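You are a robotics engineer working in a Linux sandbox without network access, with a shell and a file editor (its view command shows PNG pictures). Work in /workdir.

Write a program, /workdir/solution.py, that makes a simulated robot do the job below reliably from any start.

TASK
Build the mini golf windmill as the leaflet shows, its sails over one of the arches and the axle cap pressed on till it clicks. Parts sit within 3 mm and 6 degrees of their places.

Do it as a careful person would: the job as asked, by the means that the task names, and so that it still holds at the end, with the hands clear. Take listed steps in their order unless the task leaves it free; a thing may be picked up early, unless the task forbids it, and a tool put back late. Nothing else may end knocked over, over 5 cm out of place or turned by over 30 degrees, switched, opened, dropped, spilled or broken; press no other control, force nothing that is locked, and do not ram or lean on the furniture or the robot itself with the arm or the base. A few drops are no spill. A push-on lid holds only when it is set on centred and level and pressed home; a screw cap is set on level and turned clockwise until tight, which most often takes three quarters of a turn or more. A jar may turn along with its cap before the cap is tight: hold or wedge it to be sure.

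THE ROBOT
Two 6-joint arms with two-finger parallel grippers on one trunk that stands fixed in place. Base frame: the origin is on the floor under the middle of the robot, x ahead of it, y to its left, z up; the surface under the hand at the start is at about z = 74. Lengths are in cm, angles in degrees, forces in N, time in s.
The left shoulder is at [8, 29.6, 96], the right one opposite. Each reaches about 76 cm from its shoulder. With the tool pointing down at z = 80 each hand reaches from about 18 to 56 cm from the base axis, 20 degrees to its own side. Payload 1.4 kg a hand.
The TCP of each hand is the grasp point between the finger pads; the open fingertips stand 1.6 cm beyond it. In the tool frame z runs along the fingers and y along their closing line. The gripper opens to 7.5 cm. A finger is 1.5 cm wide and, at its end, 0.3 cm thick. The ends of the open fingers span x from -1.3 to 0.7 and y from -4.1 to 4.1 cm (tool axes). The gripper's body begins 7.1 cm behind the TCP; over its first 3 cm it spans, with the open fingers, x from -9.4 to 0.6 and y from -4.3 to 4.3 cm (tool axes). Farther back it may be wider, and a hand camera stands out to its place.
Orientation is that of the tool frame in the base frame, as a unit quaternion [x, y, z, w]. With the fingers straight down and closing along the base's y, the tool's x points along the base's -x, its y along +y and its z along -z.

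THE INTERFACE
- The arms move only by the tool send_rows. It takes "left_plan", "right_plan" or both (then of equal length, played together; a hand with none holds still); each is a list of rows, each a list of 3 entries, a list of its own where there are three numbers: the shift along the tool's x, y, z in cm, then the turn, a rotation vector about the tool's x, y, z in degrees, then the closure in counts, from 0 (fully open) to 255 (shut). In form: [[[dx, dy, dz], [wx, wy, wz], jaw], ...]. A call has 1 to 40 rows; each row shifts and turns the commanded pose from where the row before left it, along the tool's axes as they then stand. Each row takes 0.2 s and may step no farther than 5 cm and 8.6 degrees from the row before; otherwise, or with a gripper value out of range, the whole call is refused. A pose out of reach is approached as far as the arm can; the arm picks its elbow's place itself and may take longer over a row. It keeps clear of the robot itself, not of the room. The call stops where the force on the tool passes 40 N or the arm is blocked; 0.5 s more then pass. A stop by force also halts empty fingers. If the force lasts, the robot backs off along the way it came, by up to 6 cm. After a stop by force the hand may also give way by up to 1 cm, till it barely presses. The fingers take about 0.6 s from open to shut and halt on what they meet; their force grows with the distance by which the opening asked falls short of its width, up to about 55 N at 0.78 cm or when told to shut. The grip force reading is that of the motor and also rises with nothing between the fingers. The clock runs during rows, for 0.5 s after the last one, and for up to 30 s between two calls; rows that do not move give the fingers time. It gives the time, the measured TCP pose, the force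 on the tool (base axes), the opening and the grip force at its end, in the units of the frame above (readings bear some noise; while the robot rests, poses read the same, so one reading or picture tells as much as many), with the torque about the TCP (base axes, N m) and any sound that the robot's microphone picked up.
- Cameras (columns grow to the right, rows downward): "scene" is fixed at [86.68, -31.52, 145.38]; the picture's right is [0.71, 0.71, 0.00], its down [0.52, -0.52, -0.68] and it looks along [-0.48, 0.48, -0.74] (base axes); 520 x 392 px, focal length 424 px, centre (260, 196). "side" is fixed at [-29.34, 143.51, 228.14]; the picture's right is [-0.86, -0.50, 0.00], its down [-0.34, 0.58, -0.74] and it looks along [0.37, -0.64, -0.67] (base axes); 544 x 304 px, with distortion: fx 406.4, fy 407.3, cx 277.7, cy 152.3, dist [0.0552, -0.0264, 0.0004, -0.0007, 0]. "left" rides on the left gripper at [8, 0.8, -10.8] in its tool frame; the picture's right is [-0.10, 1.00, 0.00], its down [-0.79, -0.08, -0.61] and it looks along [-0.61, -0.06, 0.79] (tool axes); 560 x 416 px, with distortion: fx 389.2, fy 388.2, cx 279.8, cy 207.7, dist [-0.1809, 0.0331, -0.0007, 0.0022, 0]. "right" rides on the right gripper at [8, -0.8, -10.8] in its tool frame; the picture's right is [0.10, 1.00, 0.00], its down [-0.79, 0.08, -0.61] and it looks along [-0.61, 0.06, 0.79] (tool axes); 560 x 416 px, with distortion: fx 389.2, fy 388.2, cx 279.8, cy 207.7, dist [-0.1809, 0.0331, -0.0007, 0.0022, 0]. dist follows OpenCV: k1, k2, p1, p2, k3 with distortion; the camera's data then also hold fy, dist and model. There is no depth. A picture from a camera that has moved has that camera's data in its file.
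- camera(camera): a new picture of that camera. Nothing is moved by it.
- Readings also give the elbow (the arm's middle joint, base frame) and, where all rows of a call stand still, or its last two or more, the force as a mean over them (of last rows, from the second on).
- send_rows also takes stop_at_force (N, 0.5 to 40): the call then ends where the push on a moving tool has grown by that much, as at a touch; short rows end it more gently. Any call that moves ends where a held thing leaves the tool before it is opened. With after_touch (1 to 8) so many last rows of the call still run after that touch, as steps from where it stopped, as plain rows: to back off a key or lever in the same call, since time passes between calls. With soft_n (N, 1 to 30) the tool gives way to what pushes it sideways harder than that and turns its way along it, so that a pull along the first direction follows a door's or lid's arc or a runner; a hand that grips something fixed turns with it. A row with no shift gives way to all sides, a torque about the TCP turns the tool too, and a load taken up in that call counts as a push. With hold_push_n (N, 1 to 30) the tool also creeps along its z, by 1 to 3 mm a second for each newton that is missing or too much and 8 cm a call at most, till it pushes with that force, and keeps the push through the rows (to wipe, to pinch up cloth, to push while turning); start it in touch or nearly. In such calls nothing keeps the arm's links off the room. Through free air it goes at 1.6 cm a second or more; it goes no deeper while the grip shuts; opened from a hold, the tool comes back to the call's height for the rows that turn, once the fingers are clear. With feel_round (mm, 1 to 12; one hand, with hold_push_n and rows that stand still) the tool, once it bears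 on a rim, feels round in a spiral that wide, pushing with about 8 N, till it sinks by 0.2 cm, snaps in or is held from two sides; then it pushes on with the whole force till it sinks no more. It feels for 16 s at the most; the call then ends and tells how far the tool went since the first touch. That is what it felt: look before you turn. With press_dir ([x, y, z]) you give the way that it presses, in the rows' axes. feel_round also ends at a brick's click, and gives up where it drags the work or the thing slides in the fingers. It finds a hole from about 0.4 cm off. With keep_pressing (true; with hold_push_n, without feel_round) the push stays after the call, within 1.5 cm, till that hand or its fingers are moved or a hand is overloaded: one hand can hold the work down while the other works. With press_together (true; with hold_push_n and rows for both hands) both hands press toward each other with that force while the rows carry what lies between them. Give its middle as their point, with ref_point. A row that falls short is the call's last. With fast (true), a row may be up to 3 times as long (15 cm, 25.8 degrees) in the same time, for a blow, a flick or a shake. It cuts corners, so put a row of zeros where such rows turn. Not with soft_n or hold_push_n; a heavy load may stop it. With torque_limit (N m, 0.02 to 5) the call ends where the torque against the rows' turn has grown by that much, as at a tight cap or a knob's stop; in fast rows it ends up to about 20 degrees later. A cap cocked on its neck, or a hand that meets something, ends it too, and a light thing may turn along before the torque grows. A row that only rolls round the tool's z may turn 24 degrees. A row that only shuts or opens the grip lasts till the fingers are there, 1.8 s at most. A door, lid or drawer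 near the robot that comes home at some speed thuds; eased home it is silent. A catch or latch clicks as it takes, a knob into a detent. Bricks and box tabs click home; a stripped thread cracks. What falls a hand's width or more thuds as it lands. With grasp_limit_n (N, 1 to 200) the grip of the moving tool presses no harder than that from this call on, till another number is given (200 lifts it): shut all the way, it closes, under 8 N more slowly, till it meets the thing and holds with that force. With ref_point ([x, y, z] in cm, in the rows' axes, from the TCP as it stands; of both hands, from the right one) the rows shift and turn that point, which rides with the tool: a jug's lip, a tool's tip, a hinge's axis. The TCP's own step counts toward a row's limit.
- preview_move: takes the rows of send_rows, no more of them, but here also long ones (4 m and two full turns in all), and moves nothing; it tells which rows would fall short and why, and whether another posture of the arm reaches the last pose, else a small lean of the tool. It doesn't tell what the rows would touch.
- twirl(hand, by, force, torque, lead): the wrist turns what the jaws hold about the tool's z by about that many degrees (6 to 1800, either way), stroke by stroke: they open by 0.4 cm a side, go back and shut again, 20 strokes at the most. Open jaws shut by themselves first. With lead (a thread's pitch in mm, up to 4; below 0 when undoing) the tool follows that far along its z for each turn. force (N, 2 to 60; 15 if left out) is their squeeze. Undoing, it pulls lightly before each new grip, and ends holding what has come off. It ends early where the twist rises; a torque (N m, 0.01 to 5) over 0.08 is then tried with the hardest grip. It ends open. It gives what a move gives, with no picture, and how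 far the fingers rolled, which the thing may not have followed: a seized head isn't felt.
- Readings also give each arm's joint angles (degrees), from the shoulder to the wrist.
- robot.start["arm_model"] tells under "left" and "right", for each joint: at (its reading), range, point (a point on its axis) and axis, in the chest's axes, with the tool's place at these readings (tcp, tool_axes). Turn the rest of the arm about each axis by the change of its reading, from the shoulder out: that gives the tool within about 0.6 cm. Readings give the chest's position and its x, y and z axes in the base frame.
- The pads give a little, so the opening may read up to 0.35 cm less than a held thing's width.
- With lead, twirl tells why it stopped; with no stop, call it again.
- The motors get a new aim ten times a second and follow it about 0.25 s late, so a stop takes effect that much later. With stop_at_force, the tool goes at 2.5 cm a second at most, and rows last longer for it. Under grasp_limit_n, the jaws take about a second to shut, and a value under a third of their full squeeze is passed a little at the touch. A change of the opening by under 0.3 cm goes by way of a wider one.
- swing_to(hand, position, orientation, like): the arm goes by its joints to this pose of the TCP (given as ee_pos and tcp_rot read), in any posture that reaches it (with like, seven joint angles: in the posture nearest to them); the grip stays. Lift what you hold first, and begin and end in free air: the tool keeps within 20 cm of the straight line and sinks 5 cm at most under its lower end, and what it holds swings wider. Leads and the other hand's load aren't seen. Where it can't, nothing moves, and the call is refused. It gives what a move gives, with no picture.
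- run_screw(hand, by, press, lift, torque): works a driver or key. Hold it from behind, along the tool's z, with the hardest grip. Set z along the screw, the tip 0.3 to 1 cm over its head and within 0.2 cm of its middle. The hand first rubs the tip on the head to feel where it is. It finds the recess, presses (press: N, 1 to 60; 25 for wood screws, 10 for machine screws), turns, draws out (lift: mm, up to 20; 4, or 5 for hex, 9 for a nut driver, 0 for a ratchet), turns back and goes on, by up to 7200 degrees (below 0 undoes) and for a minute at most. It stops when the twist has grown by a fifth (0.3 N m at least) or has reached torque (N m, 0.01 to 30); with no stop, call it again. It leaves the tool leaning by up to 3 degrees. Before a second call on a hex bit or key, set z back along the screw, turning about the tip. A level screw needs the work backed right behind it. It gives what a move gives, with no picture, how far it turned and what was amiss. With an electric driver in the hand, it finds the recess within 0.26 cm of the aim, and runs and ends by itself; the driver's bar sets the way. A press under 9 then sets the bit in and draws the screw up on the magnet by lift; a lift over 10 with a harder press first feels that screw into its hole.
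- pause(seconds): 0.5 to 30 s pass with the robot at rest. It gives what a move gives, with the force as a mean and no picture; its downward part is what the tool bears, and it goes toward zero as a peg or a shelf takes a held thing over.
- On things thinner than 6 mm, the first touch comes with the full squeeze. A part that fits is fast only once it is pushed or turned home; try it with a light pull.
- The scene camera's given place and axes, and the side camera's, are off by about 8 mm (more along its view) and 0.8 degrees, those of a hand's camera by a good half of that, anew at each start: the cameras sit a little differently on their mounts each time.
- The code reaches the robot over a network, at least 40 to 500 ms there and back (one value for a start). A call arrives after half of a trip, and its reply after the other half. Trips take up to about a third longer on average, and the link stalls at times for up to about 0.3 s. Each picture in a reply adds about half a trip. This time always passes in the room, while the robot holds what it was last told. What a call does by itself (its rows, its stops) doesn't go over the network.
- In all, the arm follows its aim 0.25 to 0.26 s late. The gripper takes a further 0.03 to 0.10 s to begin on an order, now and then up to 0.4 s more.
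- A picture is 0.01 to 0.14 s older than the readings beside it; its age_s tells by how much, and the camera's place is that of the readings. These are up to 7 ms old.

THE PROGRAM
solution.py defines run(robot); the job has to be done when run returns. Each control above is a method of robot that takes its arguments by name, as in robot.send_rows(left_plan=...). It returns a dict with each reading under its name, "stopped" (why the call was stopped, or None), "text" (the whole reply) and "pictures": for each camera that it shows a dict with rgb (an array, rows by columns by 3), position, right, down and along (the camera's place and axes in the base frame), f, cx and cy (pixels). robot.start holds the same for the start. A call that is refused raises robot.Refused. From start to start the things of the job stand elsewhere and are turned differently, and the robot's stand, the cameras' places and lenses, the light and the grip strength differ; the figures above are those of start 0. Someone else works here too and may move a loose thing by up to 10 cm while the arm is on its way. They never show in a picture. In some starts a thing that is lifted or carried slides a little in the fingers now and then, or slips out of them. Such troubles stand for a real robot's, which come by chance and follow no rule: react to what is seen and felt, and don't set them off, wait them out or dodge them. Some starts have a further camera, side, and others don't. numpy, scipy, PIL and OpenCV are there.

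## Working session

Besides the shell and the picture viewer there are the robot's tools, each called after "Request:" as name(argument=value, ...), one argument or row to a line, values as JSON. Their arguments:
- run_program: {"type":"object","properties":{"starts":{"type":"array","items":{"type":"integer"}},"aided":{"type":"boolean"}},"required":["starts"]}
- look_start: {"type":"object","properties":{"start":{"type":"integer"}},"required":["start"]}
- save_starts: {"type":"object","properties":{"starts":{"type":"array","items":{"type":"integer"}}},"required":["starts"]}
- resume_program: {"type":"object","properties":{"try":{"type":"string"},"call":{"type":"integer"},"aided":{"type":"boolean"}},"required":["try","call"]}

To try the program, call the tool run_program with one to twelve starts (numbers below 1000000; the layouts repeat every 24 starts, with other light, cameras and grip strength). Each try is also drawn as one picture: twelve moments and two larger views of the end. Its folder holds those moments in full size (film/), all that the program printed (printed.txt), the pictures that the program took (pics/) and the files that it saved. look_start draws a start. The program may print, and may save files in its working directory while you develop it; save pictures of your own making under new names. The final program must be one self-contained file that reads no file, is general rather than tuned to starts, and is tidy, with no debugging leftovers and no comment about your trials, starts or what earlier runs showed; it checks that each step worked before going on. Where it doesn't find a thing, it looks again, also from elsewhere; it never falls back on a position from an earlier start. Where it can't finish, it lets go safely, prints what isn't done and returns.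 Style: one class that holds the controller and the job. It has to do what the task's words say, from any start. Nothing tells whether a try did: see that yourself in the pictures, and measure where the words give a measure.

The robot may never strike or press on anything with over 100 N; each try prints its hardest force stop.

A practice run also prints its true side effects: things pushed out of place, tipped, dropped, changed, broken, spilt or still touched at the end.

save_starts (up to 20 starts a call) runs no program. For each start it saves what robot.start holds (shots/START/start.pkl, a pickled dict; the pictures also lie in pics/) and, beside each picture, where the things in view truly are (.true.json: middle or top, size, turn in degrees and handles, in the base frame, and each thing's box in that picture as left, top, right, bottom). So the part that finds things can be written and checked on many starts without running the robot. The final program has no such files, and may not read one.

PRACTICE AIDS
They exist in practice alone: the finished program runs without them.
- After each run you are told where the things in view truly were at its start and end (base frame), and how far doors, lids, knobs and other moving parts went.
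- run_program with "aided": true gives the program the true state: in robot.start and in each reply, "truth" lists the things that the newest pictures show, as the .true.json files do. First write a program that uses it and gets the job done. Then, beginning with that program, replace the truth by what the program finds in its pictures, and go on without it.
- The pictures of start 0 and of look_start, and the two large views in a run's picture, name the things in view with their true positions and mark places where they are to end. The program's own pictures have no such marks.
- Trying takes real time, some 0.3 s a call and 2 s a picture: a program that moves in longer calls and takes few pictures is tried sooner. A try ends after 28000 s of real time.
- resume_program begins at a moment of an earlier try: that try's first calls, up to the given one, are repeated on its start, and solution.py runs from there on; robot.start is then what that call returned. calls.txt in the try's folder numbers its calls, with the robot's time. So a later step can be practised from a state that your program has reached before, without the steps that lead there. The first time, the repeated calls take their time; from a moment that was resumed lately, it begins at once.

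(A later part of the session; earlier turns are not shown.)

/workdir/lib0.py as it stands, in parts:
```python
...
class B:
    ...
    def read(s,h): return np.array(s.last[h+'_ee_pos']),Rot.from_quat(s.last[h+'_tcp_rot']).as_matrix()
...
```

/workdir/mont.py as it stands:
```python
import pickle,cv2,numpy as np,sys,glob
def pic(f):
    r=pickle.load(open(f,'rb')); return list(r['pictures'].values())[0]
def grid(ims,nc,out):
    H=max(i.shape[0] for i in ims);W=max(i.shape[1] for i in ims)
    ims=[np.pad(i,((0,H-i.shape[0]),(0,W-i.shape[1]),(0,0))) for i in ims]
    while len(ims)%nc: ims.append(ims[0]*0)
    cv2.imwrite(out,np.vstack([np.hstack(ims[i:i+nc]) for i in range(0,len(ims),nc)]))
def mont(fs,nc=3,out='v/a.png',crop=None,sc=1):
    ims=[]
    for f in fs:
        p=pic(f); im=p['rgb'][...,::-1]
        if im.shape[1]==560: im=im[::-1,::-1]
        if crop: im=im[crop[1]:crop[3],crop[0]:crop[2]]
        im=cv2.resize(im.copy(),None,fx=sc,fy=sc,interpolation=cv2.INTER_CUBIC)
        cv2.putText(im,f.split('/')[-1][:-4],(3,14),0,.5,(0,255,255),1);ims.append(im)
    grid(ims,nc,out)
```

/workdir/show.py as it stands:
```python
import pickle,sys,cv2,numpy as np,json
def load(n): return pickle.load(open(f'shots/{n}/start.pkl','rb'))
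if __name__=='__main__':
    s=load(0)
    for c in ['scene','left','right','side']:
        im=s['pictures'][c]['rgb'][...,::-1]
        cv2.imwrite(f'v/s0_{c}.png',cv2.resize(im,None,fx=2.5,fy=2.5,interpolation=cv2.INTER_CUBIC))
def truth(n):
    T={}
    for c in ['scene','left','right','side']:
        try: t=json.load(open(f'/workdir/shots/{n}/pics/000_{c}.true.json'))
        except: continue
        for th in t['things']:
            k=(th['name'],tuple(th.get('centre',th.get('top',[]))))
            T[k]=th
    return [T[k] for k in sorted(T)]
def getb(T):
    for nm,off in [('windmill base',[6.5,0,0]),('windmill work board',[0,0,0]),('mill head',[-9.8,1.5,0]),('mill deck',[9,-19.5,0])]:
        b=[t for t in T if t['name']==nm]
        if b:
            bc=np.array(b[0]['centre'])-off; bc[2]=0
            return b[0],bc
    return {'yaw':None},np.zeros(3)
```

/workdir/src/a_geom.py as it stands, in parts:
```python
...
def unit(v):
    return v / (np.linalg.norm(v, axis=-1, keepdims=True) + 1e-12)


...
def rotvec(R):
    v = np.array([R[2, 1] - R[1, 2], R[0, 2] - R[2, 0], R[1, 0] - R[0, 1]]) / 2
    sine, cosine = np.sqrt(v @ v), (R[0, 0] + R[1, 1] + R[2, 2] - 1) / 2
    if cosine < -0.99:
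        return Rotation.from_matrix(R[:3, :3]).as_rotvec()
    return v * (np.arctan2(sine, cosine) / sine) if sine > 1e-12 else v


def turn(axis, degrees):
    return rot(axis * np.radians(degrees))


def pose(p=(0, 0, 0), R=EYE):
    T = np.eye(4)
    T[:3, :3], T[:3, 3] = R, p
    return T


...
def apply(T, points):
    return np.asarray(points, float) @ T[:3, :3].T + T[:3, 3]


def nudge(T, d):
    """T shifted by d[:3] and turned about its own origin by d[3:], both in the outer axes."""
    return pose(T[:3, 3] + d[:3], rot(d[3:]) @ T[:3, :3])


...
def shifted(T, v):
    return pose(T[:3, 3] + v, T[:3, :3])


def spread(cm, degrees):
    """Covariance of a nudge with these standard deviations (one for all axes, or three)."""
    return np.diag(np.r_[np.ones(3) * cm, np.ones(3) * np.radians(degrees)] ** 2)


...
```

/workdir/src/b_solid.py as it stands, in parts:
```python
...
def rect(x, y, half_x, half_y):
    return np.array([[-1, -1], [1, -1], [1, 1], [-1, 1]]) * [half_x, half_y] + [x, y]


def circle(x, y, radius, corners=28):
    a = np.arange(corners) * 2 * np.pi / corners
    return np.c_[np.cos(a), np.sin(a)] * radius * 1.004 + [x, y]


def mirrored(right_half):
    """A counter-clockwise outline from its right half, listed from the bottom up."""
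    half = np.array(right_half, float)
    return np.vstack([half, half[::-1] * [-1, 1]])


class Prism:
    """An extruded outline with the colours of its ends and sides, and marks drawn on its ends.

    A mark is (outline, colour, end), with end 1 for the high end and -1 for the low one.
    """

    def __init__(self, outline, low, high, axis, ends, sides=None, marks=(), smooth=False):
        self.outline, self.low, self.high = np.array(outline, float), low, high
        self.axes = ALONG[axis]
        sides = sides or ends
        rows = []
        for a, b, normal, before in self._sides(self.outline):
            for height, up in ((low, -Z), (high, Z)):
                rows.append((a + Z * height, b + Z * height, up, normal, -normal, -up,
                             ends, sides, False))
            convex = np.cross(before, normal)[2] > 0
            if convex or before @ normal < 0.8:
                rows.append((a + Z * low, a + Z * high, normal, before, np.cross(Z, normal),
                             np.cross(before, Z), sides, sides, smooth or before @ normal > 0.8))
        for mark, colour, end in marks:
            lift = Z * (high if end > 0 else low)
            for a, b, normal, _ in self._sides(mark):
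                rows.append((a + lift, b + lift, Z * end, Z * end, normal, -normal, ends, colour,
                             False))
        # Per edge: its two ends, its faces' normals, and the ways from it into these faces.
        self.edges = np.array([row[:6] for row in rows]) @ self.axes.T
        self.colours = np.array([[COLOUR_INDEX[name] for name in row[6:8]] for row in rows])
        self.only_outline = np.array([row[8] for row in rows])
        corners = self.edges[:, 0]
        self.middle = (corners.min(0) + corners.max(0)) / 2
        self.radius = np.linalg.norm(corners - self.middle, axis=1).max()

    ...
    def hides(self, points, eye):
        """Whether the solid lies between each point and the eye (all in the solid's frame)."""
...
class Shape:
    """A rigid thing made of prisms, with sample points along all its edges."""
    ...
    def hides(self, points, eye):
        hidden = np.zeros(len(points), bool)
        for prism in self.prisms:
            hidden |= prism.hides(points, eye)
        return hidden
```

```bash
cd /workdir && cat > src/a2_colour.py <<'E'
# ---------------------------------------------------------------- colours

# Mean and spread of log(red / green), log(blue / green) and log brightness, after white balance.
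COLOURS = {
    "any": (0.0, 0.0, 0.0, 9.0, 9.0, 9.0),
    "green": (-0.55, -0.35, 0.0, 0.22, 0.18, 9.0),
    "board": (0.20, -0.10, 0.0, 0.14, 0.14, 9.0),
    "wood": (0.27, -0.28, 0.0, 0.18, 0.20, 9.0),
    "card": (0.27, -0.28, 0.0, 0.18, 0.20, 9.0),
    "flute": (0.27, -0.20, 0.0, 0.25, 0.25, 9.0),
    "cork": (0.30, -0.30, 0.0, 0.18, 0.20, 9.0),
    "red": (0.90, 0.00, 0.0, 0.30, 0.20, 9.0),
    "white": (0.00, 0.00, 0.0, 0.14, 0.14, 9.0),
    "grey": (0.03, -0.03, 0.0, 0.12, 0.12, 9.0),
    "blue": (-0.35, 0.45, 0.0, 0.25, 0.25, 9.0),
    "yellow": (0.30, -0.80, 0.0, 0.18, 0.30, 9.0),
    "hole": (0.15, -0.10, 0.0, 0.4, 0.4, 9.0),
    "finger": (0.00, 0.05, 0.0, 0.12, 0.12, 9.0),
}
COLOUR_INDEX = {name: i for i, name in enumerate(COLOURS)}
COLOUR_TABLE = np.array(list(COLOURS.values()), np.float32)


def likeness(tones, colour):
    """How well tones (..., 3) match the colours with these indices, from 0 to 1."""
    row = COLOUR_TABLE[colour]
    return np.exp(-0.5 * (((tones - row[..., :3]) / row[..., 3:]) ** 2).sum(-1))


E
cat > src/d_view.py <<'E'
# ---------------------------------------------------------------- seeing

class Body:
    """A shape at a pose in the world, with the covariance of that pose."""

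    def __init__(self, name, shape, T=None):
        self.name, self.shape, self.T = name, shape, T
        self.cov = spread(0.05, 0.5)


class View:
    """A picture with its camera's pose in the world and the covariance of that pose."""

    def __init__(self, picture):
        self.rgb = np.asarray(picture["rgb"], np.float32)
        self.size = np.array(self.rgb.shape[1::-1])
        self.focal = np.array([picture["f"], picture.get("fy", picture["f"])])
        self.centre = np.array([picture["cx"], picture["cy"]]) - 0.5
        self.dist = np.array(picture.get("dist", np.zeros(5)), float)
        axes = np.array([picture["right"], picture["down"], picture["along"]], float).T
        self.told = pose(picture["position"], Rotation.from_matrix(axes).as_matrix())
        self.T, self.cov = self.told, spread(1.0, 1.0)
        self.free = np.ones(self.rgb.shape[:2], np.float32)
        red, green, blue = np.log(self.rgb + 12).transpose(2, 0, 1)
        self.tones = np.dstack([red - green, blue - green, np.log(self.rgb.mean(2) + 12)])
        self.level = np.sqrt(self.rgb + 20)

    def lens(self, c):
        """Pixels of points given in the camera's frame."""
        x, y = c[..., 0] / c[..., 2], c[..., 1] / c[..., 2]
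        k1, k2, p1, p2, k3 = self.dist
        r2 = np.minimum(x * x + y * y, 1.5)
        k = 1 + r2 * (k1 + r2 * (k2 + r2 * k3))
        return np.stack([x * k + 2 * p1 * x * y + p2 * (r2 + 2 * x * x),
                         y * k + 2 * p2 * x * y + p1 * (r2 + 2 * y * y)], -1) * self.focal + self.centre

    def project(self, points):
        c = apply(inv(self.T), points)
        c[..., 2] = np.maximum(c[..., 2], 0.01)
        return self.lens(c)

    def rays(self, pixels):
        K = np.array([[self.focal[0], 0, self.centre[0]], [0, self.focal[1], self.centre[1]], Z])
        flat = cv2.undistortPoints(np.array(pixels, float).reshape(-1, 1, 2), K, self.dist)[:, 0]
        return np.c_[flat, np.ones(len(flat))] @ self.T[:3, :3].T

    def on_level(self, pixels, z):
        """Where the pixels' rays meet the level z."""
        rays, eye = self.rays(pixels), self.T[:3, 3]
        return eye + rays * ((z - eye[2]) / np.minimum(rays[:, 2:], -1e-3))

    @staticmethod
    def sample(image, pixels):
        flat = np.clip(pixels, -9, 3000).astype(np.float32).reshape(-1, 2)
        padded = np.resize(flat, (len(flat) // 1000 + 1, 1000, 2))
        values = cv2.remap(image, padded, None, cv2.INTER_LINEAR)
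        return values.reshape((-1,) + image.shape[2:])[:len(flat)].reshape(
            pixels.shape[:-1] + image.shape[2:])

    def shows(self, pixels):
        inside = ((pixels > 3) & (pixels < self.size - 4)).all(-1)
        return inside & (self.sample(self.free, pixels) > 0.99)

    def sees(self, points, bodies):
        """Which of the points are in the picture and hidden by none of the bodies."""
        seen = self.shows(self.project(points))
        for body in bodies:
            back, left = inv(body.T), np.flatnonzero(seen)
            seen[left] = ~body.shape.hides(apply(back, points[left]), apply(back, self.T[:3, 3]))
        return seen


class Edges:
    """The edge points of some bodies that a view should show, and the picture's edges near them."""

    STEP = 0.5

    def __init__(self, view, bodies, others, reach):
        self.view = view
        eye = view.T[:3, 3]
        rows = []
        for number, body in enumerate(bodies):
            shape, R = body.shape, body.T[:3, :3]
            to_eye = unit(apply(inv(body.T), eye) - shape.points)
            facing = np.einsum("nij,nj->ni", shape.normals, to_eye)
            front = facing > 0
            keep = front.any(1) & ~(shape.only_outline & front.all(1))
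            keep &= ~front.all(1) | (facing.min(1) > 0.15)
            index = np.flatnonzero(keep)
            rows.append((apply(body.T, shape.points[index]), shape.tangents[index] @ R.T,
                         shape.inwards[index] @ R.T, facing[index], shape.colours[index],
                         shape.lengths[index], shape.edge[index] + 10000 * number, index))
        columns = [np.concatenate(c) for c in zip(*rows)]
        seen = view.sees(columns[0], list(bodies) + [b for b in others if b not in bodies])
        self.points, tangents, inwards, facing, colours, lengths, self.edge, self.index = (
            c[seen] for c in columns)
        self.pixels = view.project(self.points)
        slope = np.stack([view.project(self.points + 1e-3 * e) - self.pixels for e in EYE], 2) / 1e-3
        along = np.einsum("nij,nj->ni", slope, tangents)
        self.weight = np.minimum(np.linalg.norm(along, axis=1) * lengths / 6, 1.5)
        self.across = unit(along) @ [[0, 1], [-1, 0]]
        self.gain = np.einsum("ni,nij->nj", self.across, slope)
        side = np.einsum("nkj,nj->nk", inwards, self.gain)
        expected = [np.where((facing > 0.1) & (side * sign > 0), colours, 0).max(1)
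                    for sign in (-1, 1)]
        self._scan(int(np.ceil(reach / self.STEP)), expected)

    def _scan(self, bins, expected):
        """Finds the five best edges of the picture along each point's normal."""
        steps = np.arange(-bins - 4, bins + 5) * self.STEP
        line = self.pixels[:, None] + steps[:, None] * self.across[:, None]
        along = (self.across @ [[0, -1], [1, 0]])[:, None]
        level, tones = (sum(self.view.sample(image, line + k * along) for k in (-1.2, 0, 1.2)) / 3
                        for image in (self.view.level, self.view.tones))
        change = ndimage.gaussian_filter1d(level, 1.3, axis=1, order=1) / self.STEP
        grey = change.mean(2, keepdims=True)
        size = np.sqrt(grey[..., 0] ** 2 + 1.5 * ((change - grey) ** 2).sum(2))
        before, here, after = size[:, 3:-5], size[:, 4:-4], size[:, 5:-3]
        strength = here ** 2 / (here ** 2 + 0.2 ** 2) * ((here > before) & (here >= after) & (here > 0.1))
        for colour, beside in zip(expected, (tones[:, :-8], tones[:, 8:])):
            strength = strength * np.minimum(1, 0.05 + 1.6 * likeness(beside, colour[:, None]))
        strength = strength * self.view.shows(line[:, 4:-4])
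        place = steps[4:-4] + self.STEP * 0.5 * (before - after) / np.minimum(before - 2 * here + after, -1e-9)
        best = np.argsort(-strength, axis=1)[:, :5]
        self.strength = np.take_along_axis(strength, best, 1)
        self.offset = np.where(self.strength > 0, np.take_along_axis(place, best, 1), 999.0)

    def jacobian(self, thing):
        """Pixels that each point moves along its normal for a nudge of a body or of the view."""
        J = np.c_[self.gain, np.cross(self.points - thing.T[:3, 3], self.gain)]
        return -J if thing is self.view else J


def match(offset, strength, moved, width):
    """For points moved so far along their normals: the edge that suits each best, and how well."""
    suits = strength / (1 + ((offset - moved[..., None]) / width) ** 2) ** 2
    best = suits.argmax(-1)[..., None]
    return (np.take_along_axis(np.broadcast_to(offset, suits.shape), best, -1)[..., 0],
            np.take_along_axis(suits, best, -1)[..., 0])


def best_nudge(J, offset, strength, weight, mean, cov, tries=200):
    """Searches the whole prior for the nudge that lays most points on edges of the picture."""
    rng = np.random.default_rng(0)
    if len(J) > 400:
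        some = rng.choice(len(J), 400, replace=False, p=(weight + 1e-6) / (weight + 1e-6).sum())
        J, offset, strength, weight = J[some], offset[some], strength[some], np.full(400, weight.sum() / 400)
    d, P = np.tile(mean, (tries, 1)), np.tile(cov, (tries, 1, 1))
    chance = weight * strength.max(1) + 1e-9
    for _ in range(12):
        i = rng.choice(len(J), tries, p=chance / chance.sum())
        PJ = np.einsum("hij,hj->hi", P, J[i])
        variance = (PJ * J[i]).sum(1) + 1.0
        miss = offset[i] - (J[i] * d).sum(1)[:, None]
        odds = np.c_[strength[i] ** 2 * np.exp(-0.5 * miss ** 2 / variance[:, None]), np.full(tries, 0.02)]
        k = (np.log(odds + 1e-30) + rng.gumbel(size=odds.shape)).argmax(1)
        gain = PJ / variance[:, None] * (k < offset.shape[1])[:, None]
        d += gain * miss[np.arange(tries), k % offset.shape[1]][:, None]
        P -= gain[:, :, None] * PJ[:, None]
    d[0] = 0
    info = np.linalg.inv(cov)
    outer = (J[:, :, None] * J[:, None]).reshape(len(J), -1)
    for width, keep in ((4.0, tries // 4), (3.0, tries // 8), (2.0, tries // 8), (2.0, 1)):
        aim, suits = match(offset, strength, d @ J.T, width)
        score = suits @ weight - 0.5 * (((d - mean) @ info) * (d - mean)).sum(1)
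        top = np.argsort(-score)[:keep]
        w = suits[top] * weight
        d = np.linalg.solve((w @ outer).reshape(-1, 6, 6) + info,
                            ((w * aim[top]) @ J + info @ mean)[..., None])[..., 0]
    return d[0]


def fit(thing, views, bodies, others):
    """Moves `thing` (a body or a view) within its covariance until the bodies' edges lie on those
    in the views, and narrows the covariance. Returns the share of the edges that were found, and
    their amount."""
    prior, info = thing.T, np.linalg.inv(thing.cov)
    sets = [Edges(view, bodies, others, 3) for view in views]
    if sum(len(e.points) for e in sets) < 8:
        return 0.0, 0.0
    J = np.concatenate([e.jacobian(thing) for e in sets])
    doubt = np.percentile(np.sqrt(((J @ thing.cov) * J).sum(1)), 80)
    reaches = [r for r in (min(2.5 * doubt, 60), min(0.7 * doubt, 16)) if r > 3]
    for reach in reaches:
        sets = [Edges(view, bodies, others, reach) for view in views]
        J = np.concatenate([e.jacobian(thing) for e in sets])
        if len(J) >= 8:
            found = (np.concatenate([getattr(e, name) for e in sets])
                     for name in ("offset", "strength", "weight"))
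            thing.T = nudge(thing.T, best_nudge(J, *found, gap(prior, thing.T), thing.cov))
    for widths in ((3.0, 2.0, 2.0), (1.5, 1.2, 1.2)):
        sets = [Edges(view, bodies, others, 4) for view in views]
        d, moved = np.zeros(6), [np.zeros(len(e.points)) for e in sets]
        for width in widths:
            H, g, slack = info.copy(), info @ gap(prior, thing.T), []
            for e, m in zip(sets, moved):
                aim, suits = match(e.offset, e.strength, m, width)
                w = suits * e.weight
                # The points of one edge share their error, so a long edge counts less than its length.
                group = np.unique(e.edge, return_inverse=True)[1]
                w = w / (0.4 ** 2 + 0.25 ** 2 * np.bincount(group, w)[group])
                J = e.jacobian(thing)
                # A view that is not itself being fitted gives way within its own covariance.
                C = e.jacobian(e.view) * (thing is not e.view)
                give = np.linalg.solve((C.T * w) @ C + np.linalg.inv(e.view.cov), C.T * w)
                JW = J.T * w - ((J.T * w) @ C) @ give
                H, g = H + JW @ J, g + JW @ aim
                slack.append((J, C, give, aim))
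            d = np.linalg.solve(H, g)
            moved = [J @ d + C @ (give @ (aim - J @ d)) for J, C, give, aim in slack]
        thing.T = nudge(thing.T, d)
    thing.cov = np.linalg.inv(H)
    found = sum(e.weight @ (match(e.offset, e.strength, m, 1.5)[1] > 0.15) for e, m in zip(sets, moved))
    return found / max(sum(e.weight.sum() for e in sets), 1e-6), found


E
cat > pm.py <<'E'
# parametrised models for measuring
P0=dict(bh=.6,baseh=2.4,sy=3.8,sl=1.6,sw=.38,lw=.15,
 prx=5.8,pry=5.5,prh=2.6,arx=5.5,ary=6.4,arh=2.6,hx=-7.5,hs=2.6,hsh=3.1,
 pw=4.8,ph=7.5,pt=8.7,ptw=1.5,ptc=.3,psx=3.4,psw=.38,psz=3.75,psc=.3,pb=1.1,pbw=1.5,pbc=.3,th=.3,
 aw=5.4,ah=7.5,asw=.38,asz=3.75,asc=.3,ar=2.5,az=3.0,
 dsl=1.6,dsw=.4,dh=.6,dr=1.9,dtop=2.8,dch=.3,
 tr=2.25,ti=1.95,tl=9.,hw=2.5,hl=2.5,he=3.6,hr=5.6,axz=2.2,axr=.4,axl=7.1,pr=1.85,pl=2.,
 sr=1.2,si=.5,sh=1.6,cr=1.4,ch=1.3,hubr=1.4,hubi=.5,hubh=1.8,bt=.6,bl=7.5,b0=.6,b1=1.2,b2=3.2,b3=1.9)
def models(P):
    g=type('P',(),P)
    M={}
    M['fixture']=Shape([Prism(rect(0,0,15,27),0,g.bh,'z','board'),
      Prism(rect(6.5,0,7,9.5),g.bh,g.baseh,'z','green','wood',[(rect(6.5,s*g.sy,g.sl,g.sw),'hole',1) for s in(-1,1)]+[(rect(6.5,0,6.99,g.lw),'any',1)]),
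      Prism(rect(8,20,g.prx,g.pry),g.bh,g.prh,'z','wood'),Prism(rect(-7.5,20,g.arx,g.ary),g.bh,g.arh,'z','wood'),
      Prism(rect(g.hx,1.5,g.hs,g.hs),g.bh,g.hsh,'z','wood')],.5)
    a,b=g.psx+g.psw,g.psx-g.psw
    M['plain']=Shape([Prism(mirrored([[g.pbw-g.pbc,-g.pb],[g.pbw,g.pbc-g.pb],[g.pbw,0],[g.pw,0],[g.pw,g.ph],[a+g.psc,g.ph],[a,g.ph-g.psc],[a,g.psz],[b,g.psz],[b,g.ph-g.psc],[b-g.psc,g.ph],[g.ptw,g.ph],[g.ptw,g.pt-g.ptc],[g.ptw-g.ptc,g.pt]]),-g.th,g.th,'y','card','flute')])
    a,b=g.sy+g.asw,g.sy-g.asw
    arc=[[g.ar*np.sin(t),g.az+g.ar*np.cos(t)] for t in np.radians([.1,22.5,45,67.5,90])]
    M['arch']=Shape([Prism(mirrored(arc+[[g.ar,0],[b-g.asc,0],[b,g.asc],[b,g.asz],[a,g.asz],[a,g.asc],[a+g.asc,0],[g.aw,0],[g.aw,g.ah]]),-g.th,g.th,'x','red','flute')])
    M['deck']=Shape([Prism(rect(0,0,5,6),0,g.dh,'z','card','flute',[(rect(0,s*g.sy,g.dsl,g.dsw),'hole',e) for s in(-1,1) for e in (-1,1)]),Prism(circle(0,0,g.dr),g.dh,g.dtop,'z','cork',smooth=True)])
    M['tube']=Shape([Prism(circle(0,0,g.tr),0,g.tl,'z','grey',marks=[(circle(0,0,g.ti),'any',e) for e in(-1,1)],smooth=True)])
    M['head']=Shape([Prism([[-g.hw,0],[g.hw,0],[g.hw,g.he],[0,g.hr],[-g.hw,g.he]],-g.hl,g.hl,'x','red'),Prism(circle(0,g.axz,g.axr,12),-g.axl,-g.hl,'x','wood',smooth=True),Prism(circle(0,0,g.pr),-g.pl,0,'z','cork',smooth=True)],.3)
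    M['spacer']=Shape([Prism(circle(0,0,g.sr),0,g.sh,'z','cork',marks=[(circle(0,0,g.si,16),'hole',e) for e in(-1,1)],smooth=True)],.25)
    M['cap']=Shape([Prism(circle(0,0,g.cr),0,g.ch,'z','yellow',smooth=True)],.25)
    blade=np.array([[g.b0,-g.b0],[g.bl,-g.b0],[g.bl,g.b3],[g.b2,g.b3],[g.b1,g.b0]])
    M['cross']=Shape([Prism(np.vstack([blade@turn(Z,a)[:2,:2].T for a in(0,90,180,270)]),0,g.bt,'z','white','flute'),Prism(circle(0,0,g.hubr),g.bt,g.hubh,'z','blue',marks=[(circle(0,0,g.hubi,16),'hole',1)],smooth=True)])
    return M
E
cat > dev.py <<'E'
import pickle,glob,time,sys
for f in ['a_geom','a2_colour','b_solid','d_view']: exec(open(f'/workdir/src/{f}.py').read())
exec(open('/workdir/pm.py').read())
from mont import grid,pic
np.set_printoptions(precision=2,suppress=True,linewidth=170)
def draw(v,bodies,sc=2,crop=None,others=()):
    im=cv2.resize(v.rgb[...,::-1].astype(np.uint8),None,fx=sc,fy=sc,interpolation=cv2.INTER_CUBIC)
    e=Edges(v,bodies,others,3); a,s=match(e.offset,e.strength,np.zeros(len(e.points)),1.5)
    for p,k in zip(e.pixels,s):
        cv2.circle(im,tuple((((p+.5)*sc-.5)*16).astype(int)),14,(0,255,0) if k>.15 else (255,0,255),-1,cv2.LINE_AA,4)
    if crop=='auto' and len(e.pixels):
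        lo=np.maximum(e.pixels.min(0)-12,0);hi=e.pixels.max(0)+12; crop=[*lo,*hi]
    if crop and crop!='auto': c=(np.array(crop)*sc).astype(int); im=im[c[1]:c[3],c[0]:c[2]]
    return im[::-1,::-1].copy() if v.size[0]==560 else im
def rectify(v,o,u,w,ur,wr,res=40):
    a=np.arange(ur[0],ur[1],1/res);b=np.arange(wr[1],wr[0],-1/res)
    P=np.array(o,float)+a[None,:,None]*u+b[:,None,None]*w
    im=np.clip(v.sample(v.rgb,v.project(P))*1.4,0,255).astype(np.uint8)[...,::-1].copy()
    for i in range(int(np.ceil(ur[0])),int(ur[1])+1):
        for j in range(int(np.ceil(wr[0])),int(wr[1])+1):
            cv2.circle(im,(round((i-ur[0])*res),round((wr[1]-j)*res)),3 if i==0 and j==0 else 1,(255,255,0),-1)
    return im
E
cat > t1.py <<'E'
exec(open('dev.py').read())
M=models(P0)
def scene(M,P):
  return [Body('fixture',M['fixture'],pose()),Body('plain',M['plain'],pose([8,17,2.2])),Body('plain',M['plain'],pose([8,23,2.2])),Body('arch',M['arch'],pose([-10.5,20,1])),Body('arch',M['arch'],pose([-4.5,20,1])),Body('head',M['head'],pose([-7.5,1.5,3.1])),Body('deck',M['deck'],pose([9,-19.5,.6])),Body('cross',M['cross'],pose([-6.5,-19,.6],turn(Z,45))),Body('spacer',M['spacer'],pose([-6.8,7.7,.6])),Body('cap',M['cap'],pose([-18.3,-4.1,0])),Body('tube',M['tube'],pose([-16.5,9.4,.35],turn(Y,-9)))]
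B=scene(M,P0)
V={}
fs=sorted(glob.glob('runs/004_start5/c*.pkl'))
mx={h:np.percentile([pic(f)['rgb'].mean(2) for f in ff],90,axis=0) for h,ff in(('l',fs[:13]),('r',fs[13:]))}
for i,f in enumerate(fs):
    if i in(7,8,9): continue
    v=View(pic(f)); v.T=shifted(v.T,[-39,-4,-74]); v.cov=spread(.7,3); T0=v.T
    m=mx['l' if i<13 else 'r']<105; m[:145]=0; m=cv2.morphologyEx(m.astype(np.uint8),cv2.MORPH_OPEN,np.ones((5,5)))
    v.free=1-cv2.dilate(m,np.ones((7,7))).astype(np.float32)
    v.tones[...,:2]-=np.median(v.tones[m>0],0)[:2]-[0,.05]
    t=time.time();r=fit(v,[v],B[:7],B);d=gap(v.T,T0);print(i,np.array(r),d[:3],np.degrees(d[3:]),np.sqrt(np.diag(v.cov))[:3],round(time.time()-t,2))
    V[i]=v
E
python3 - <<'E'
exec(open('t1.py').read())
grid([draw(V[i],B,1.5) for i in(0,4,15,19)],2,'v/a.png')
E
```

```text
0 [  0.81 594.85] [-1.11  0.32 -0.48] [-3.36  3.73  4.76] [0.02 0.01 0.01] 0.15
1 [  0.83 608.29] [-0.9  -0.27 -0.21] [-3.59  3.21  4.26] [0.02 0.01 0.02] 0.12
2 [  0.76 308.17] [-0.07 -0.55  0.28] [-2.38  1.83  4.86] [0.03 0.02 0.03] 0.07
3 [  0.76 364.28] [1.58 0.47 0.09] [-1.58  0.59  4.85] [0.03 0.03 0.03] 0.08
4 [  0.91 589.51] [ 0.16 -0.45  0.02] [-2.9   2.41  3.51] [0.02 0.02 0.02] 0.12
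5 [  0.9  583.85] [ 0.14 -0.45 -0.02] [-2.96  2.37  3.45] [0.02 0.02 0.02] 0.12
6 [  0.85 462.3 ] [1.18 0.24 0.  ] [-1.52  1.69  4.22] [0.02 0.03 0.03] 0.1
10 [  0.87 259.24] [0.69 0.2  0.72] [-3.3   1.96  2.98] [0.05 0.05 0.04] 0.06
11 [  0.84 512.63] [1.26 0.17 0.44] [-2.03  2.95  4.1 ] [0.03 0.04 0.03] 0.13
12 [  0.88 284.29] [1.15 0.45 0.27] [-2.46  2.    3.69] [0.05 0.09 0.06] 0.08
13 [  0.91 542.87] [-0.26 -0.15 -0.49] [-0.23  3.41 -1.62] [0.02 0.02 0.02] 0.1
14 [  0.82 566.56] [-0.59 -0.64 -0.62] [-0.74  3.58 -2.18] [0.03 0.01 0.02] 0.12
15 [  0.86 508.23] [-0.59 -0.6  -0.52] [-1.1   4.35 -0.87] [0.02 0.02 0.02] 0.12
16 [  0.81 487.81] [ 0.32 -0.24 -0.79] [-1.35  2.38 -1.48] [0.02 0.02 0.02] 0.13
17 [  0.91 317.94] [ 0.29  0.23 -0.15] [ 1.01  2.3  -2.81] [0.06 0.04 0.03] 0.05
18 [  0.91 473.76] [-0.58  0.27 -0.42] [ 2.19  3.64 -1.44] [0.03 0.01 0.03] 0.1
19 [  0.89 343.  ] [ 0.43  0.29 -0.09] [ 0.64  2.21 -2.98] [0.04 0.05 0.03] 0.07
20 [  0.94 557.5 ] [-0.41  0.21 -0.23] [ 1.2   3.61 -1.42] [0.02 0.02 0.04] 0.14
21 [  0.88 524.69] [-0.15 -0.34 -0.38] [-1.54  2.83 -1.85] [0.02 0.02 0.03] 0.12
22 [  0.89 604.59] [-0.16  0.38 -0.19] [ 0.04  2.83 -2.19] [0.05 0.04 0.04] 0.15
```

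View /workdir/v/a.png

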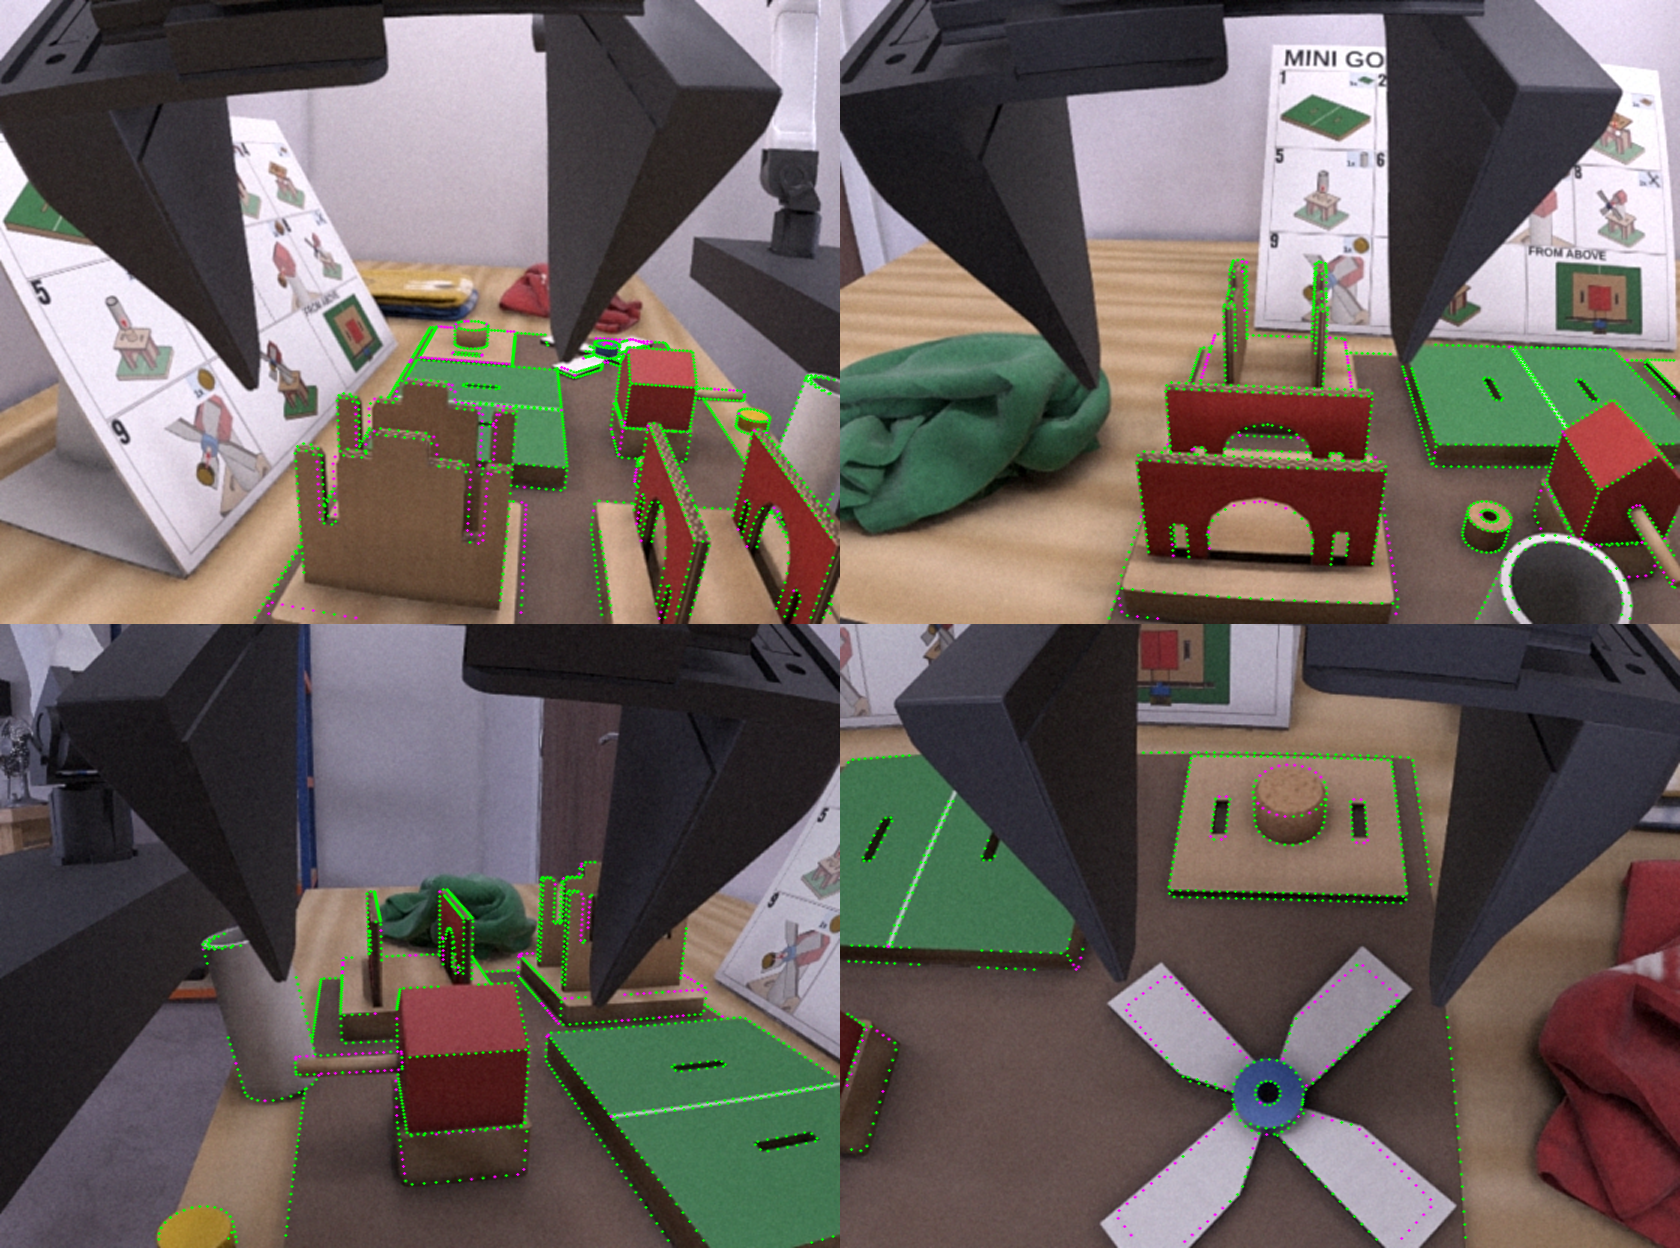

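```bash
cd /workdir && python3 - <<'E' | tail -n 1
exec(open('t1.py').read())
grid([rectify(V[0],[8,23.3,2.2],X,Z,(-6.5,6.5),(-1,10)),rectify(V[4],[-10.8,20,1],Y,Z,(-6.5,6.5),(-1,10)),rectify(V[19],[-6.5,-19,1.2],unit(X+Y),unit(Y-X),(-3,10),(-5.5,5.5)),
rectify(V[15],[-7.5,1.5,3.1],X,Z,(-9,4),(-4,7)),rectify(V[17],[9,-19.5,1.2],Y,X,(-6.5,6.5),(-5.5,5.5)),rectify(V[18],[9,-19.5,.6],unit(Y*.64-X*.77),Z,(-3.25,3.25),(-1,4.5),80)],3,'v/a.png')
E
```

```text
22 [  0.89 604.59] [-0.16  0.38 -0.19] [ 0.04  2.83 -2.19] [0.05 0.04 0.04] 0.14
```

View /workdir/v/a.png

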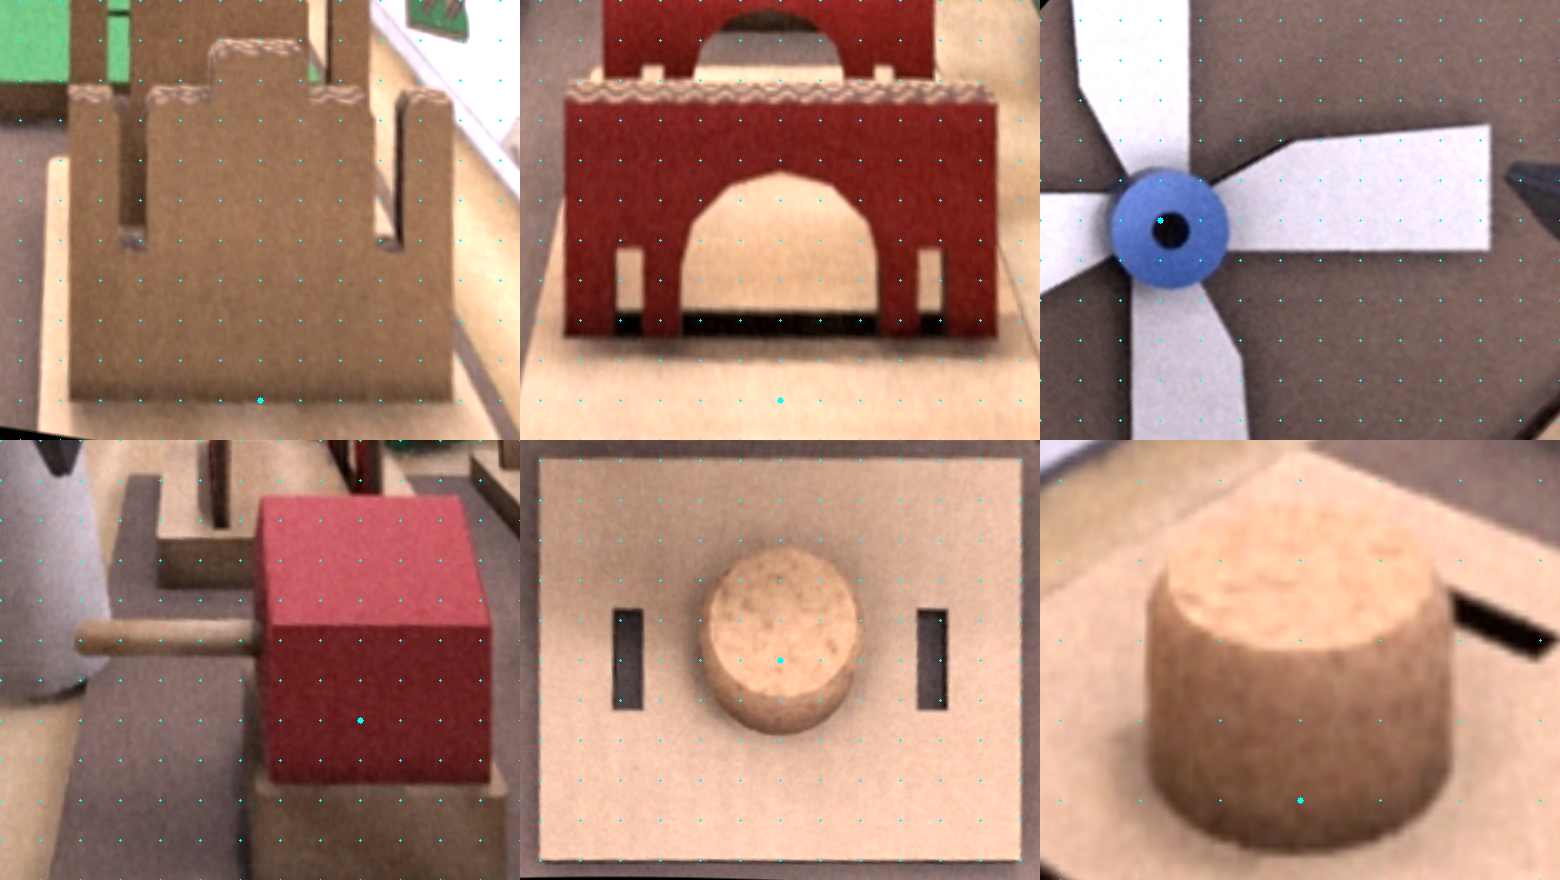

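```bash
cd /workdir && python3 - <<'E'
import re
s=open('pm.py').read()
s=s.replace("def models(P):","P0.update(prh=2.2,prx=5.5,pry=6,psx=3.2,psw=.34,psc=.15,ptw=1.2,ptc=.15,pbc=.15,asw=.34,asc=.15,az=3.2,dsl=1.26,dsw=.36,dr2=1.65,dch=.4,axz=2.,hubi=.45,bl=8.2,b0=.7,b1=1.0,b2=3.3,b3=1.95,b4=2.4,hs=2.6,ary=6.3,rc=.2)\ndef rrect(x,y,a,b,c): return mirrored([[a-c,-b],[a,c-b],[a,b-c],[a-c,b]])+[x,y]\ndef models(P):")
s=s.replace("[g.bl,g.b3],[g.b2","[g.bl,g.b4],[g.b2")
s=s.replace("Prism(circle(0,0,g.dr),g.dh,g.dtop,'z','cork',smooth=True)","Prism(circle(0,0,g.dr),g.dh,g.dtop-g.dch,'z','cork',smooth=True,rims=(-1,)),Prism(circle(0,0,g.dr2),g.dtop-.05,g.dtop,'z','cork',smooth=True,rims=(1,))")
s=s.replace("Prism(rect(8,20,g.prx,g.pry),g.bh,g.prh,'z','wood'),Prism(rect(-7.5,20,g.arx,g.ary),g.bh,g.arh,'z','wood')","Prism(rrect(8,20,g.prx,g.pry,g.rc),g.bh,g.prh,'z','wood',smooth=True),Prism(rrect(-7.5,20,g.arx,g.ary,g.rc),g.bh,g.arh,'z','wood',smooth=True)")
s=s.replace("Prism(rect(g.hx,1.5,g.hs,g.hs),g.bh,g.hsh,'z','wood')","Prism(rrect(g.hx,1.5,g.hs,g.hs,g.rc),g.bh,g.hsh,'z','wood',smooth=True)")
open('pm.py','w').write(s)
s=open('src/b_solid.py').read()
s=s.replace("marks=(), smooth=False):","marks=(), smooth=False,\n                 rims=(-1, 1)):")
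s=s.replace("""            for height, up in ((low, -Z), (high, Z)):
                rows.append((a + Z * height, b + Z * height, up, normal, -normal, -up,
                             ends, sides, False))""","""            for end in rims:
                lift = Z * (high if end > 0 else low)
                rows.append((a + lift, b + lift, Z * end, normal, -normal, -Z * end, ends, sides,
                             False))""")
s=s.replace("-1 for the low one.\n","-1 for the low one. `rims`\n    names the ends whose rims are sharp edges; `smooth` sides show only as an outline.\n")
open('src/b_solid.py','w').write(s)
E
cat > ba.py <<'E'
def bundle(V,B,P,free,movable,iters=6,verbose=True):
    P=dict(P)
    for it in range(iters):
        M=models(P)
        for b in B: b.shape=M[b.name]
        D={}
        for k in free:
            M2=models({**P,k:P[k]+1e-3})
            for nm in M:
                s=M[nm];e2=np.concatenate([p.edges for p in M2[nm].prisms])[s.edge]
                D[nm,k]=(e2[:,0]*(1-s.share)+e2[:,1]*s.share-s.points)/1e-3
        n=6*len(V)+6*len(B)+len(free)+4;H=np.zeros((n,n));g=np.zeros(n);res=[]
        for i,v in enumerate(V):
            e=Edges(v,B,[],5);wd=max(1.0,3-it*.6);aim,su=match(e.offset,e.strength,np.zeros(len(e.points)),wd)
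            w=su*e.weight;J=np.zeros((len(w),n));J[:,6*i:6*i+6]=e.jacobian(v)
            for j,b in enumerate(B):
                m=e.edge//10000==j
                if b.name in movable: J[m,6*len(V)+6*j:6*len(V)+6*j+6]=e.jacobian(b)[m]*movable[b.name]
                for a,k in enumerate(free): J[m,n-4-len(free)+a]=(D[b.name,k][e.index[m]]*e.gain[m]).sum(1)
            r=(e.pixels-v.centre);ra=(r*e.across).sum(1)
            J[:,-4:]=np.c_[e.across,ra/100,ra*(r**2).sum(1)/389**2/100]*(it==iters-1)
            H+=(J.T*w)@J;g+=(J.T*w)@aim;res.append(aim[su>.3])
        H+=np.eye(n)*3;d=np.linalg.solve(H,g);sd=np.sqrt(np.diag(np.linalg.inv(H)))
        if it==iters-1: break
        for i,v in enumerate(V): v.T=nudge(v.T,d[6*i:6*i+6])
        for j,b in enumerate(B): b.T=nudge(b.T,d[6*len(V)+6*j:][:6])
        for a,k in enumerate(free): P[k]+=d[n-4-len(free)+a]
    print('rms',np.concatenate(res).std(),'intr',d[-4:],sd[-4:])
    print(' '.join('%s=%.3f(%d)'%(k,P[k],1000*sd[n-4-len(free)+a]) for a,k in enumerate(free)))
    for b in B: print(b.name,b.T[:3,3],np.degrees(rotvec(b.T)))
    return P
E
python3 - <<'E' | tail -n 13
exec(open('t1.py').read());exec(open('ba.py').read())
free=[k for k in P0 if k not in 'bh pb pbw pbc asc pr pl dch b1'.split()]
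A=np.ones(6);F=np.array([1,1,0,0,0,1])
P=bundle(list(V.values()),B,P0,free,dict(plain=[1,1,0,1,0,1],arch=[1,1,0,0,1,1],head=F,deck=F,cross=F,spacer=F,cap=F,tube=A),10)
E
```

```text
rms 0.3182746305475507 intr [ 0.11 -0.59 -0.14  0.04] [0.39 0.48 0.09 0.07]
baseh=2.383(6) sy=3.799(5) sl=1.611(18) sw=0.320(7) lw=0.153(5) prx=5.514(8) pry=6.027(7) prh=2.191(11) arx=5.528(8) ary=6.212(8) arh=2.587(10) hx=-7.498(9) hs=2.815(6) hsh=3.089(12) pw=4.806(6) ph=7.481(10) pt=8.673(13) ptw=1.215(12) ptc=0.239(21) psx=3.207(5) psw=0.347(5) psz=3.795(20) psc=0.233(12) th=0.301(2) aw=5.388(8) ah=7.430(11) asw=0.360(12) asz=3.779(26) ar=2.500(16) az=3.172(26) dsl=1.248(17) dsw=0.374(8) dh=0.614(9) dr=1.884(9) dtop=2.836(18) tr=2.262(6) ti=1.919(8) tl=9.011(37) hw=2.453(7) hl=2.484(5) he=3.535(10) hr=5.601(13) axz=2.001(12) axr=0.409(6) axl=6.967(33) sr=1.205(10) si=0.393(25) sh=1.582(17) cr=1.387(17) ch=1.234(32) hubr=1.399(10) hubi=0.423(30) hubh=1.794(14) bt=0.614(9) bl=8.250(20) b0=0.735(8) b2=3.401(27) b3=2.038(38) dr2=1.653(10) b4=2.424(19) rc=0.244(17)
fixture [0. 0. 0.] [0. 0. 0.]
plain [ 8.01 17.    2.2 ] [ 0.06 -0.    0.04]
plain [ 8.02 23.01  2.2 ] [0.09 0.   0.12]
arch [-10.5   20.01   1.  ] [-0.   -0.1   0.08]
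arch [-4.51 20.01  1.  ] [0.   0.13 0.1 ]
head [-7.51  1.5   3.1 ] [ 0.    0.   -0.04]
deck [  9.05 -19.51   0.6 ] [0.  0.  0.1]
cross [ -6.46 -19.01   0.6 ] [ 0.    0.   45.09]
spacer [-6.79  7.71  0.6 ] [0.   0.   7.13]
cap [-18.35  -4.12   0.  ] [ 0.    0.   15.44]
tube [-16.47   9.44   0.35] [ 0.39 -9.34 -5.47]
```

```bash
cd /workdir && cat > t2.py <<'E'
exec(open('dev.py').read())
from show import load
from scipy.optimize import least_squares
def tool(s,h): return pose(s[h+'_ee_pos'],Rotation.from_quat(s[h+'_tcp_rot']).as_matrix())
def hv(s,h,p=None):
    v=View(p or s['pictures'][h]); v.T=inv(tool(s,h))@v.told; v.T0=v.T; v.w=s[h+'_width']; v.h=h; return v
VS=[hv(load(n),h) for n in range(40) for h in('left','right')]
for h in range(2): print(np.mean([v.T for v in VS[h::2]],0).round(4).tolist())
for f in ['lshut','lhalf','rshut','rhalf']:
    r=pickle.load(open(f'runs/004_start5/{f}.pkl','rb'));h='left' if f[0]=='l' else 'right'
    VS.append(hv(r['last'],h,r['pictures'][h]))
v=VS[0]
pairs=[((449,409),(967,369)),((441,414),(978,371)),((457,418),(958,377)),((467,465),(955,430)),((247,855),(1205,815)),((350,540),(1055,483)),((105,790),(1330,690)),((73,852),(1400,795))]
G=[]
for a,b in pairs:
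    a,b=(np.array([a,b])+.5)/2.5-.5
    r=least_squares(lambda p:np.r_[v.project((p+[0,3.75,0])*[1,-1,1])-a,v.project(p+[0,3.75,0])-b],[0,0,0]);G.append(r.x);print(r.x,r.fun)
def hit(px,y):
    d=v.rays((np.array(px)+.5)/2.5-.5)[0];o=v.T[:3,3];return o+d*(y-o[1])/d[1]
print(hit((475,985),-3.75),hit((472,700),-3.75),hit((1005,840),3.75),hit((978,620),3.75))
E
python3 - <<'E'
exec(open('t2.py').read())
grid([cv2.resize(np.clip(v.rgb[::-1,::-1,::-1][:290]*2.2,0,255).astype(np.uint8),None,fx=1.5,fy=1.5,interpolation=cv2.INTER_CUBIC) for v in (VS[11],VS[83],VS[82],VS[81])],2,'v/a.png')
E
```

```text
[[-0.0975, -0.7872, -0.6089, 7.9723], [0.9952, -0.0767, -0.0601, 0.7832], [0.0006, -0.6119, 0.791, -10.7398], [0.0, 0.0, 0.0, 1.0]]
[[0.0978, -0.7872, -0.6089, 7.9897], [0.9952, 0.0772, 0.06, -0.7854], [-0.0002, -0.6119, 0.791, -10.8599], [0.0, 0.0, 0.0, 1.0]]
[-0.13  0.61  3.26] [ 0.06  0.63 -0.04 -0.61]
[-0.36  0.87  3.53] [ 0.03  0.32 -0.02 -0.31]
[-0.07  0.37  2.88] [ 0.01  0.1  -0.01 -0.09]
[-0.71  0.25  2.35] [ 0.07  0.79 -0.06 -0.77]
[-0.55  1.33 -5.24] [-0.04  2.31 -0.26 -2.14]
[ 1.23  0.4  -1.91] [-0.05 -0.71  0.05  0.68]
[ 1.4   1.89 -5.59] [ 0.04 -5.74  0.65  5.21]
[-0.03  3.15 -5.64] [-0.15  3.17 -0.44 -2.86]
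[-4.96 -3.75 -4.51] [-2.64 -3.75 -1.08] [-3.6   3.75 -3.41] [-1.9   3.75 -0.85]
```

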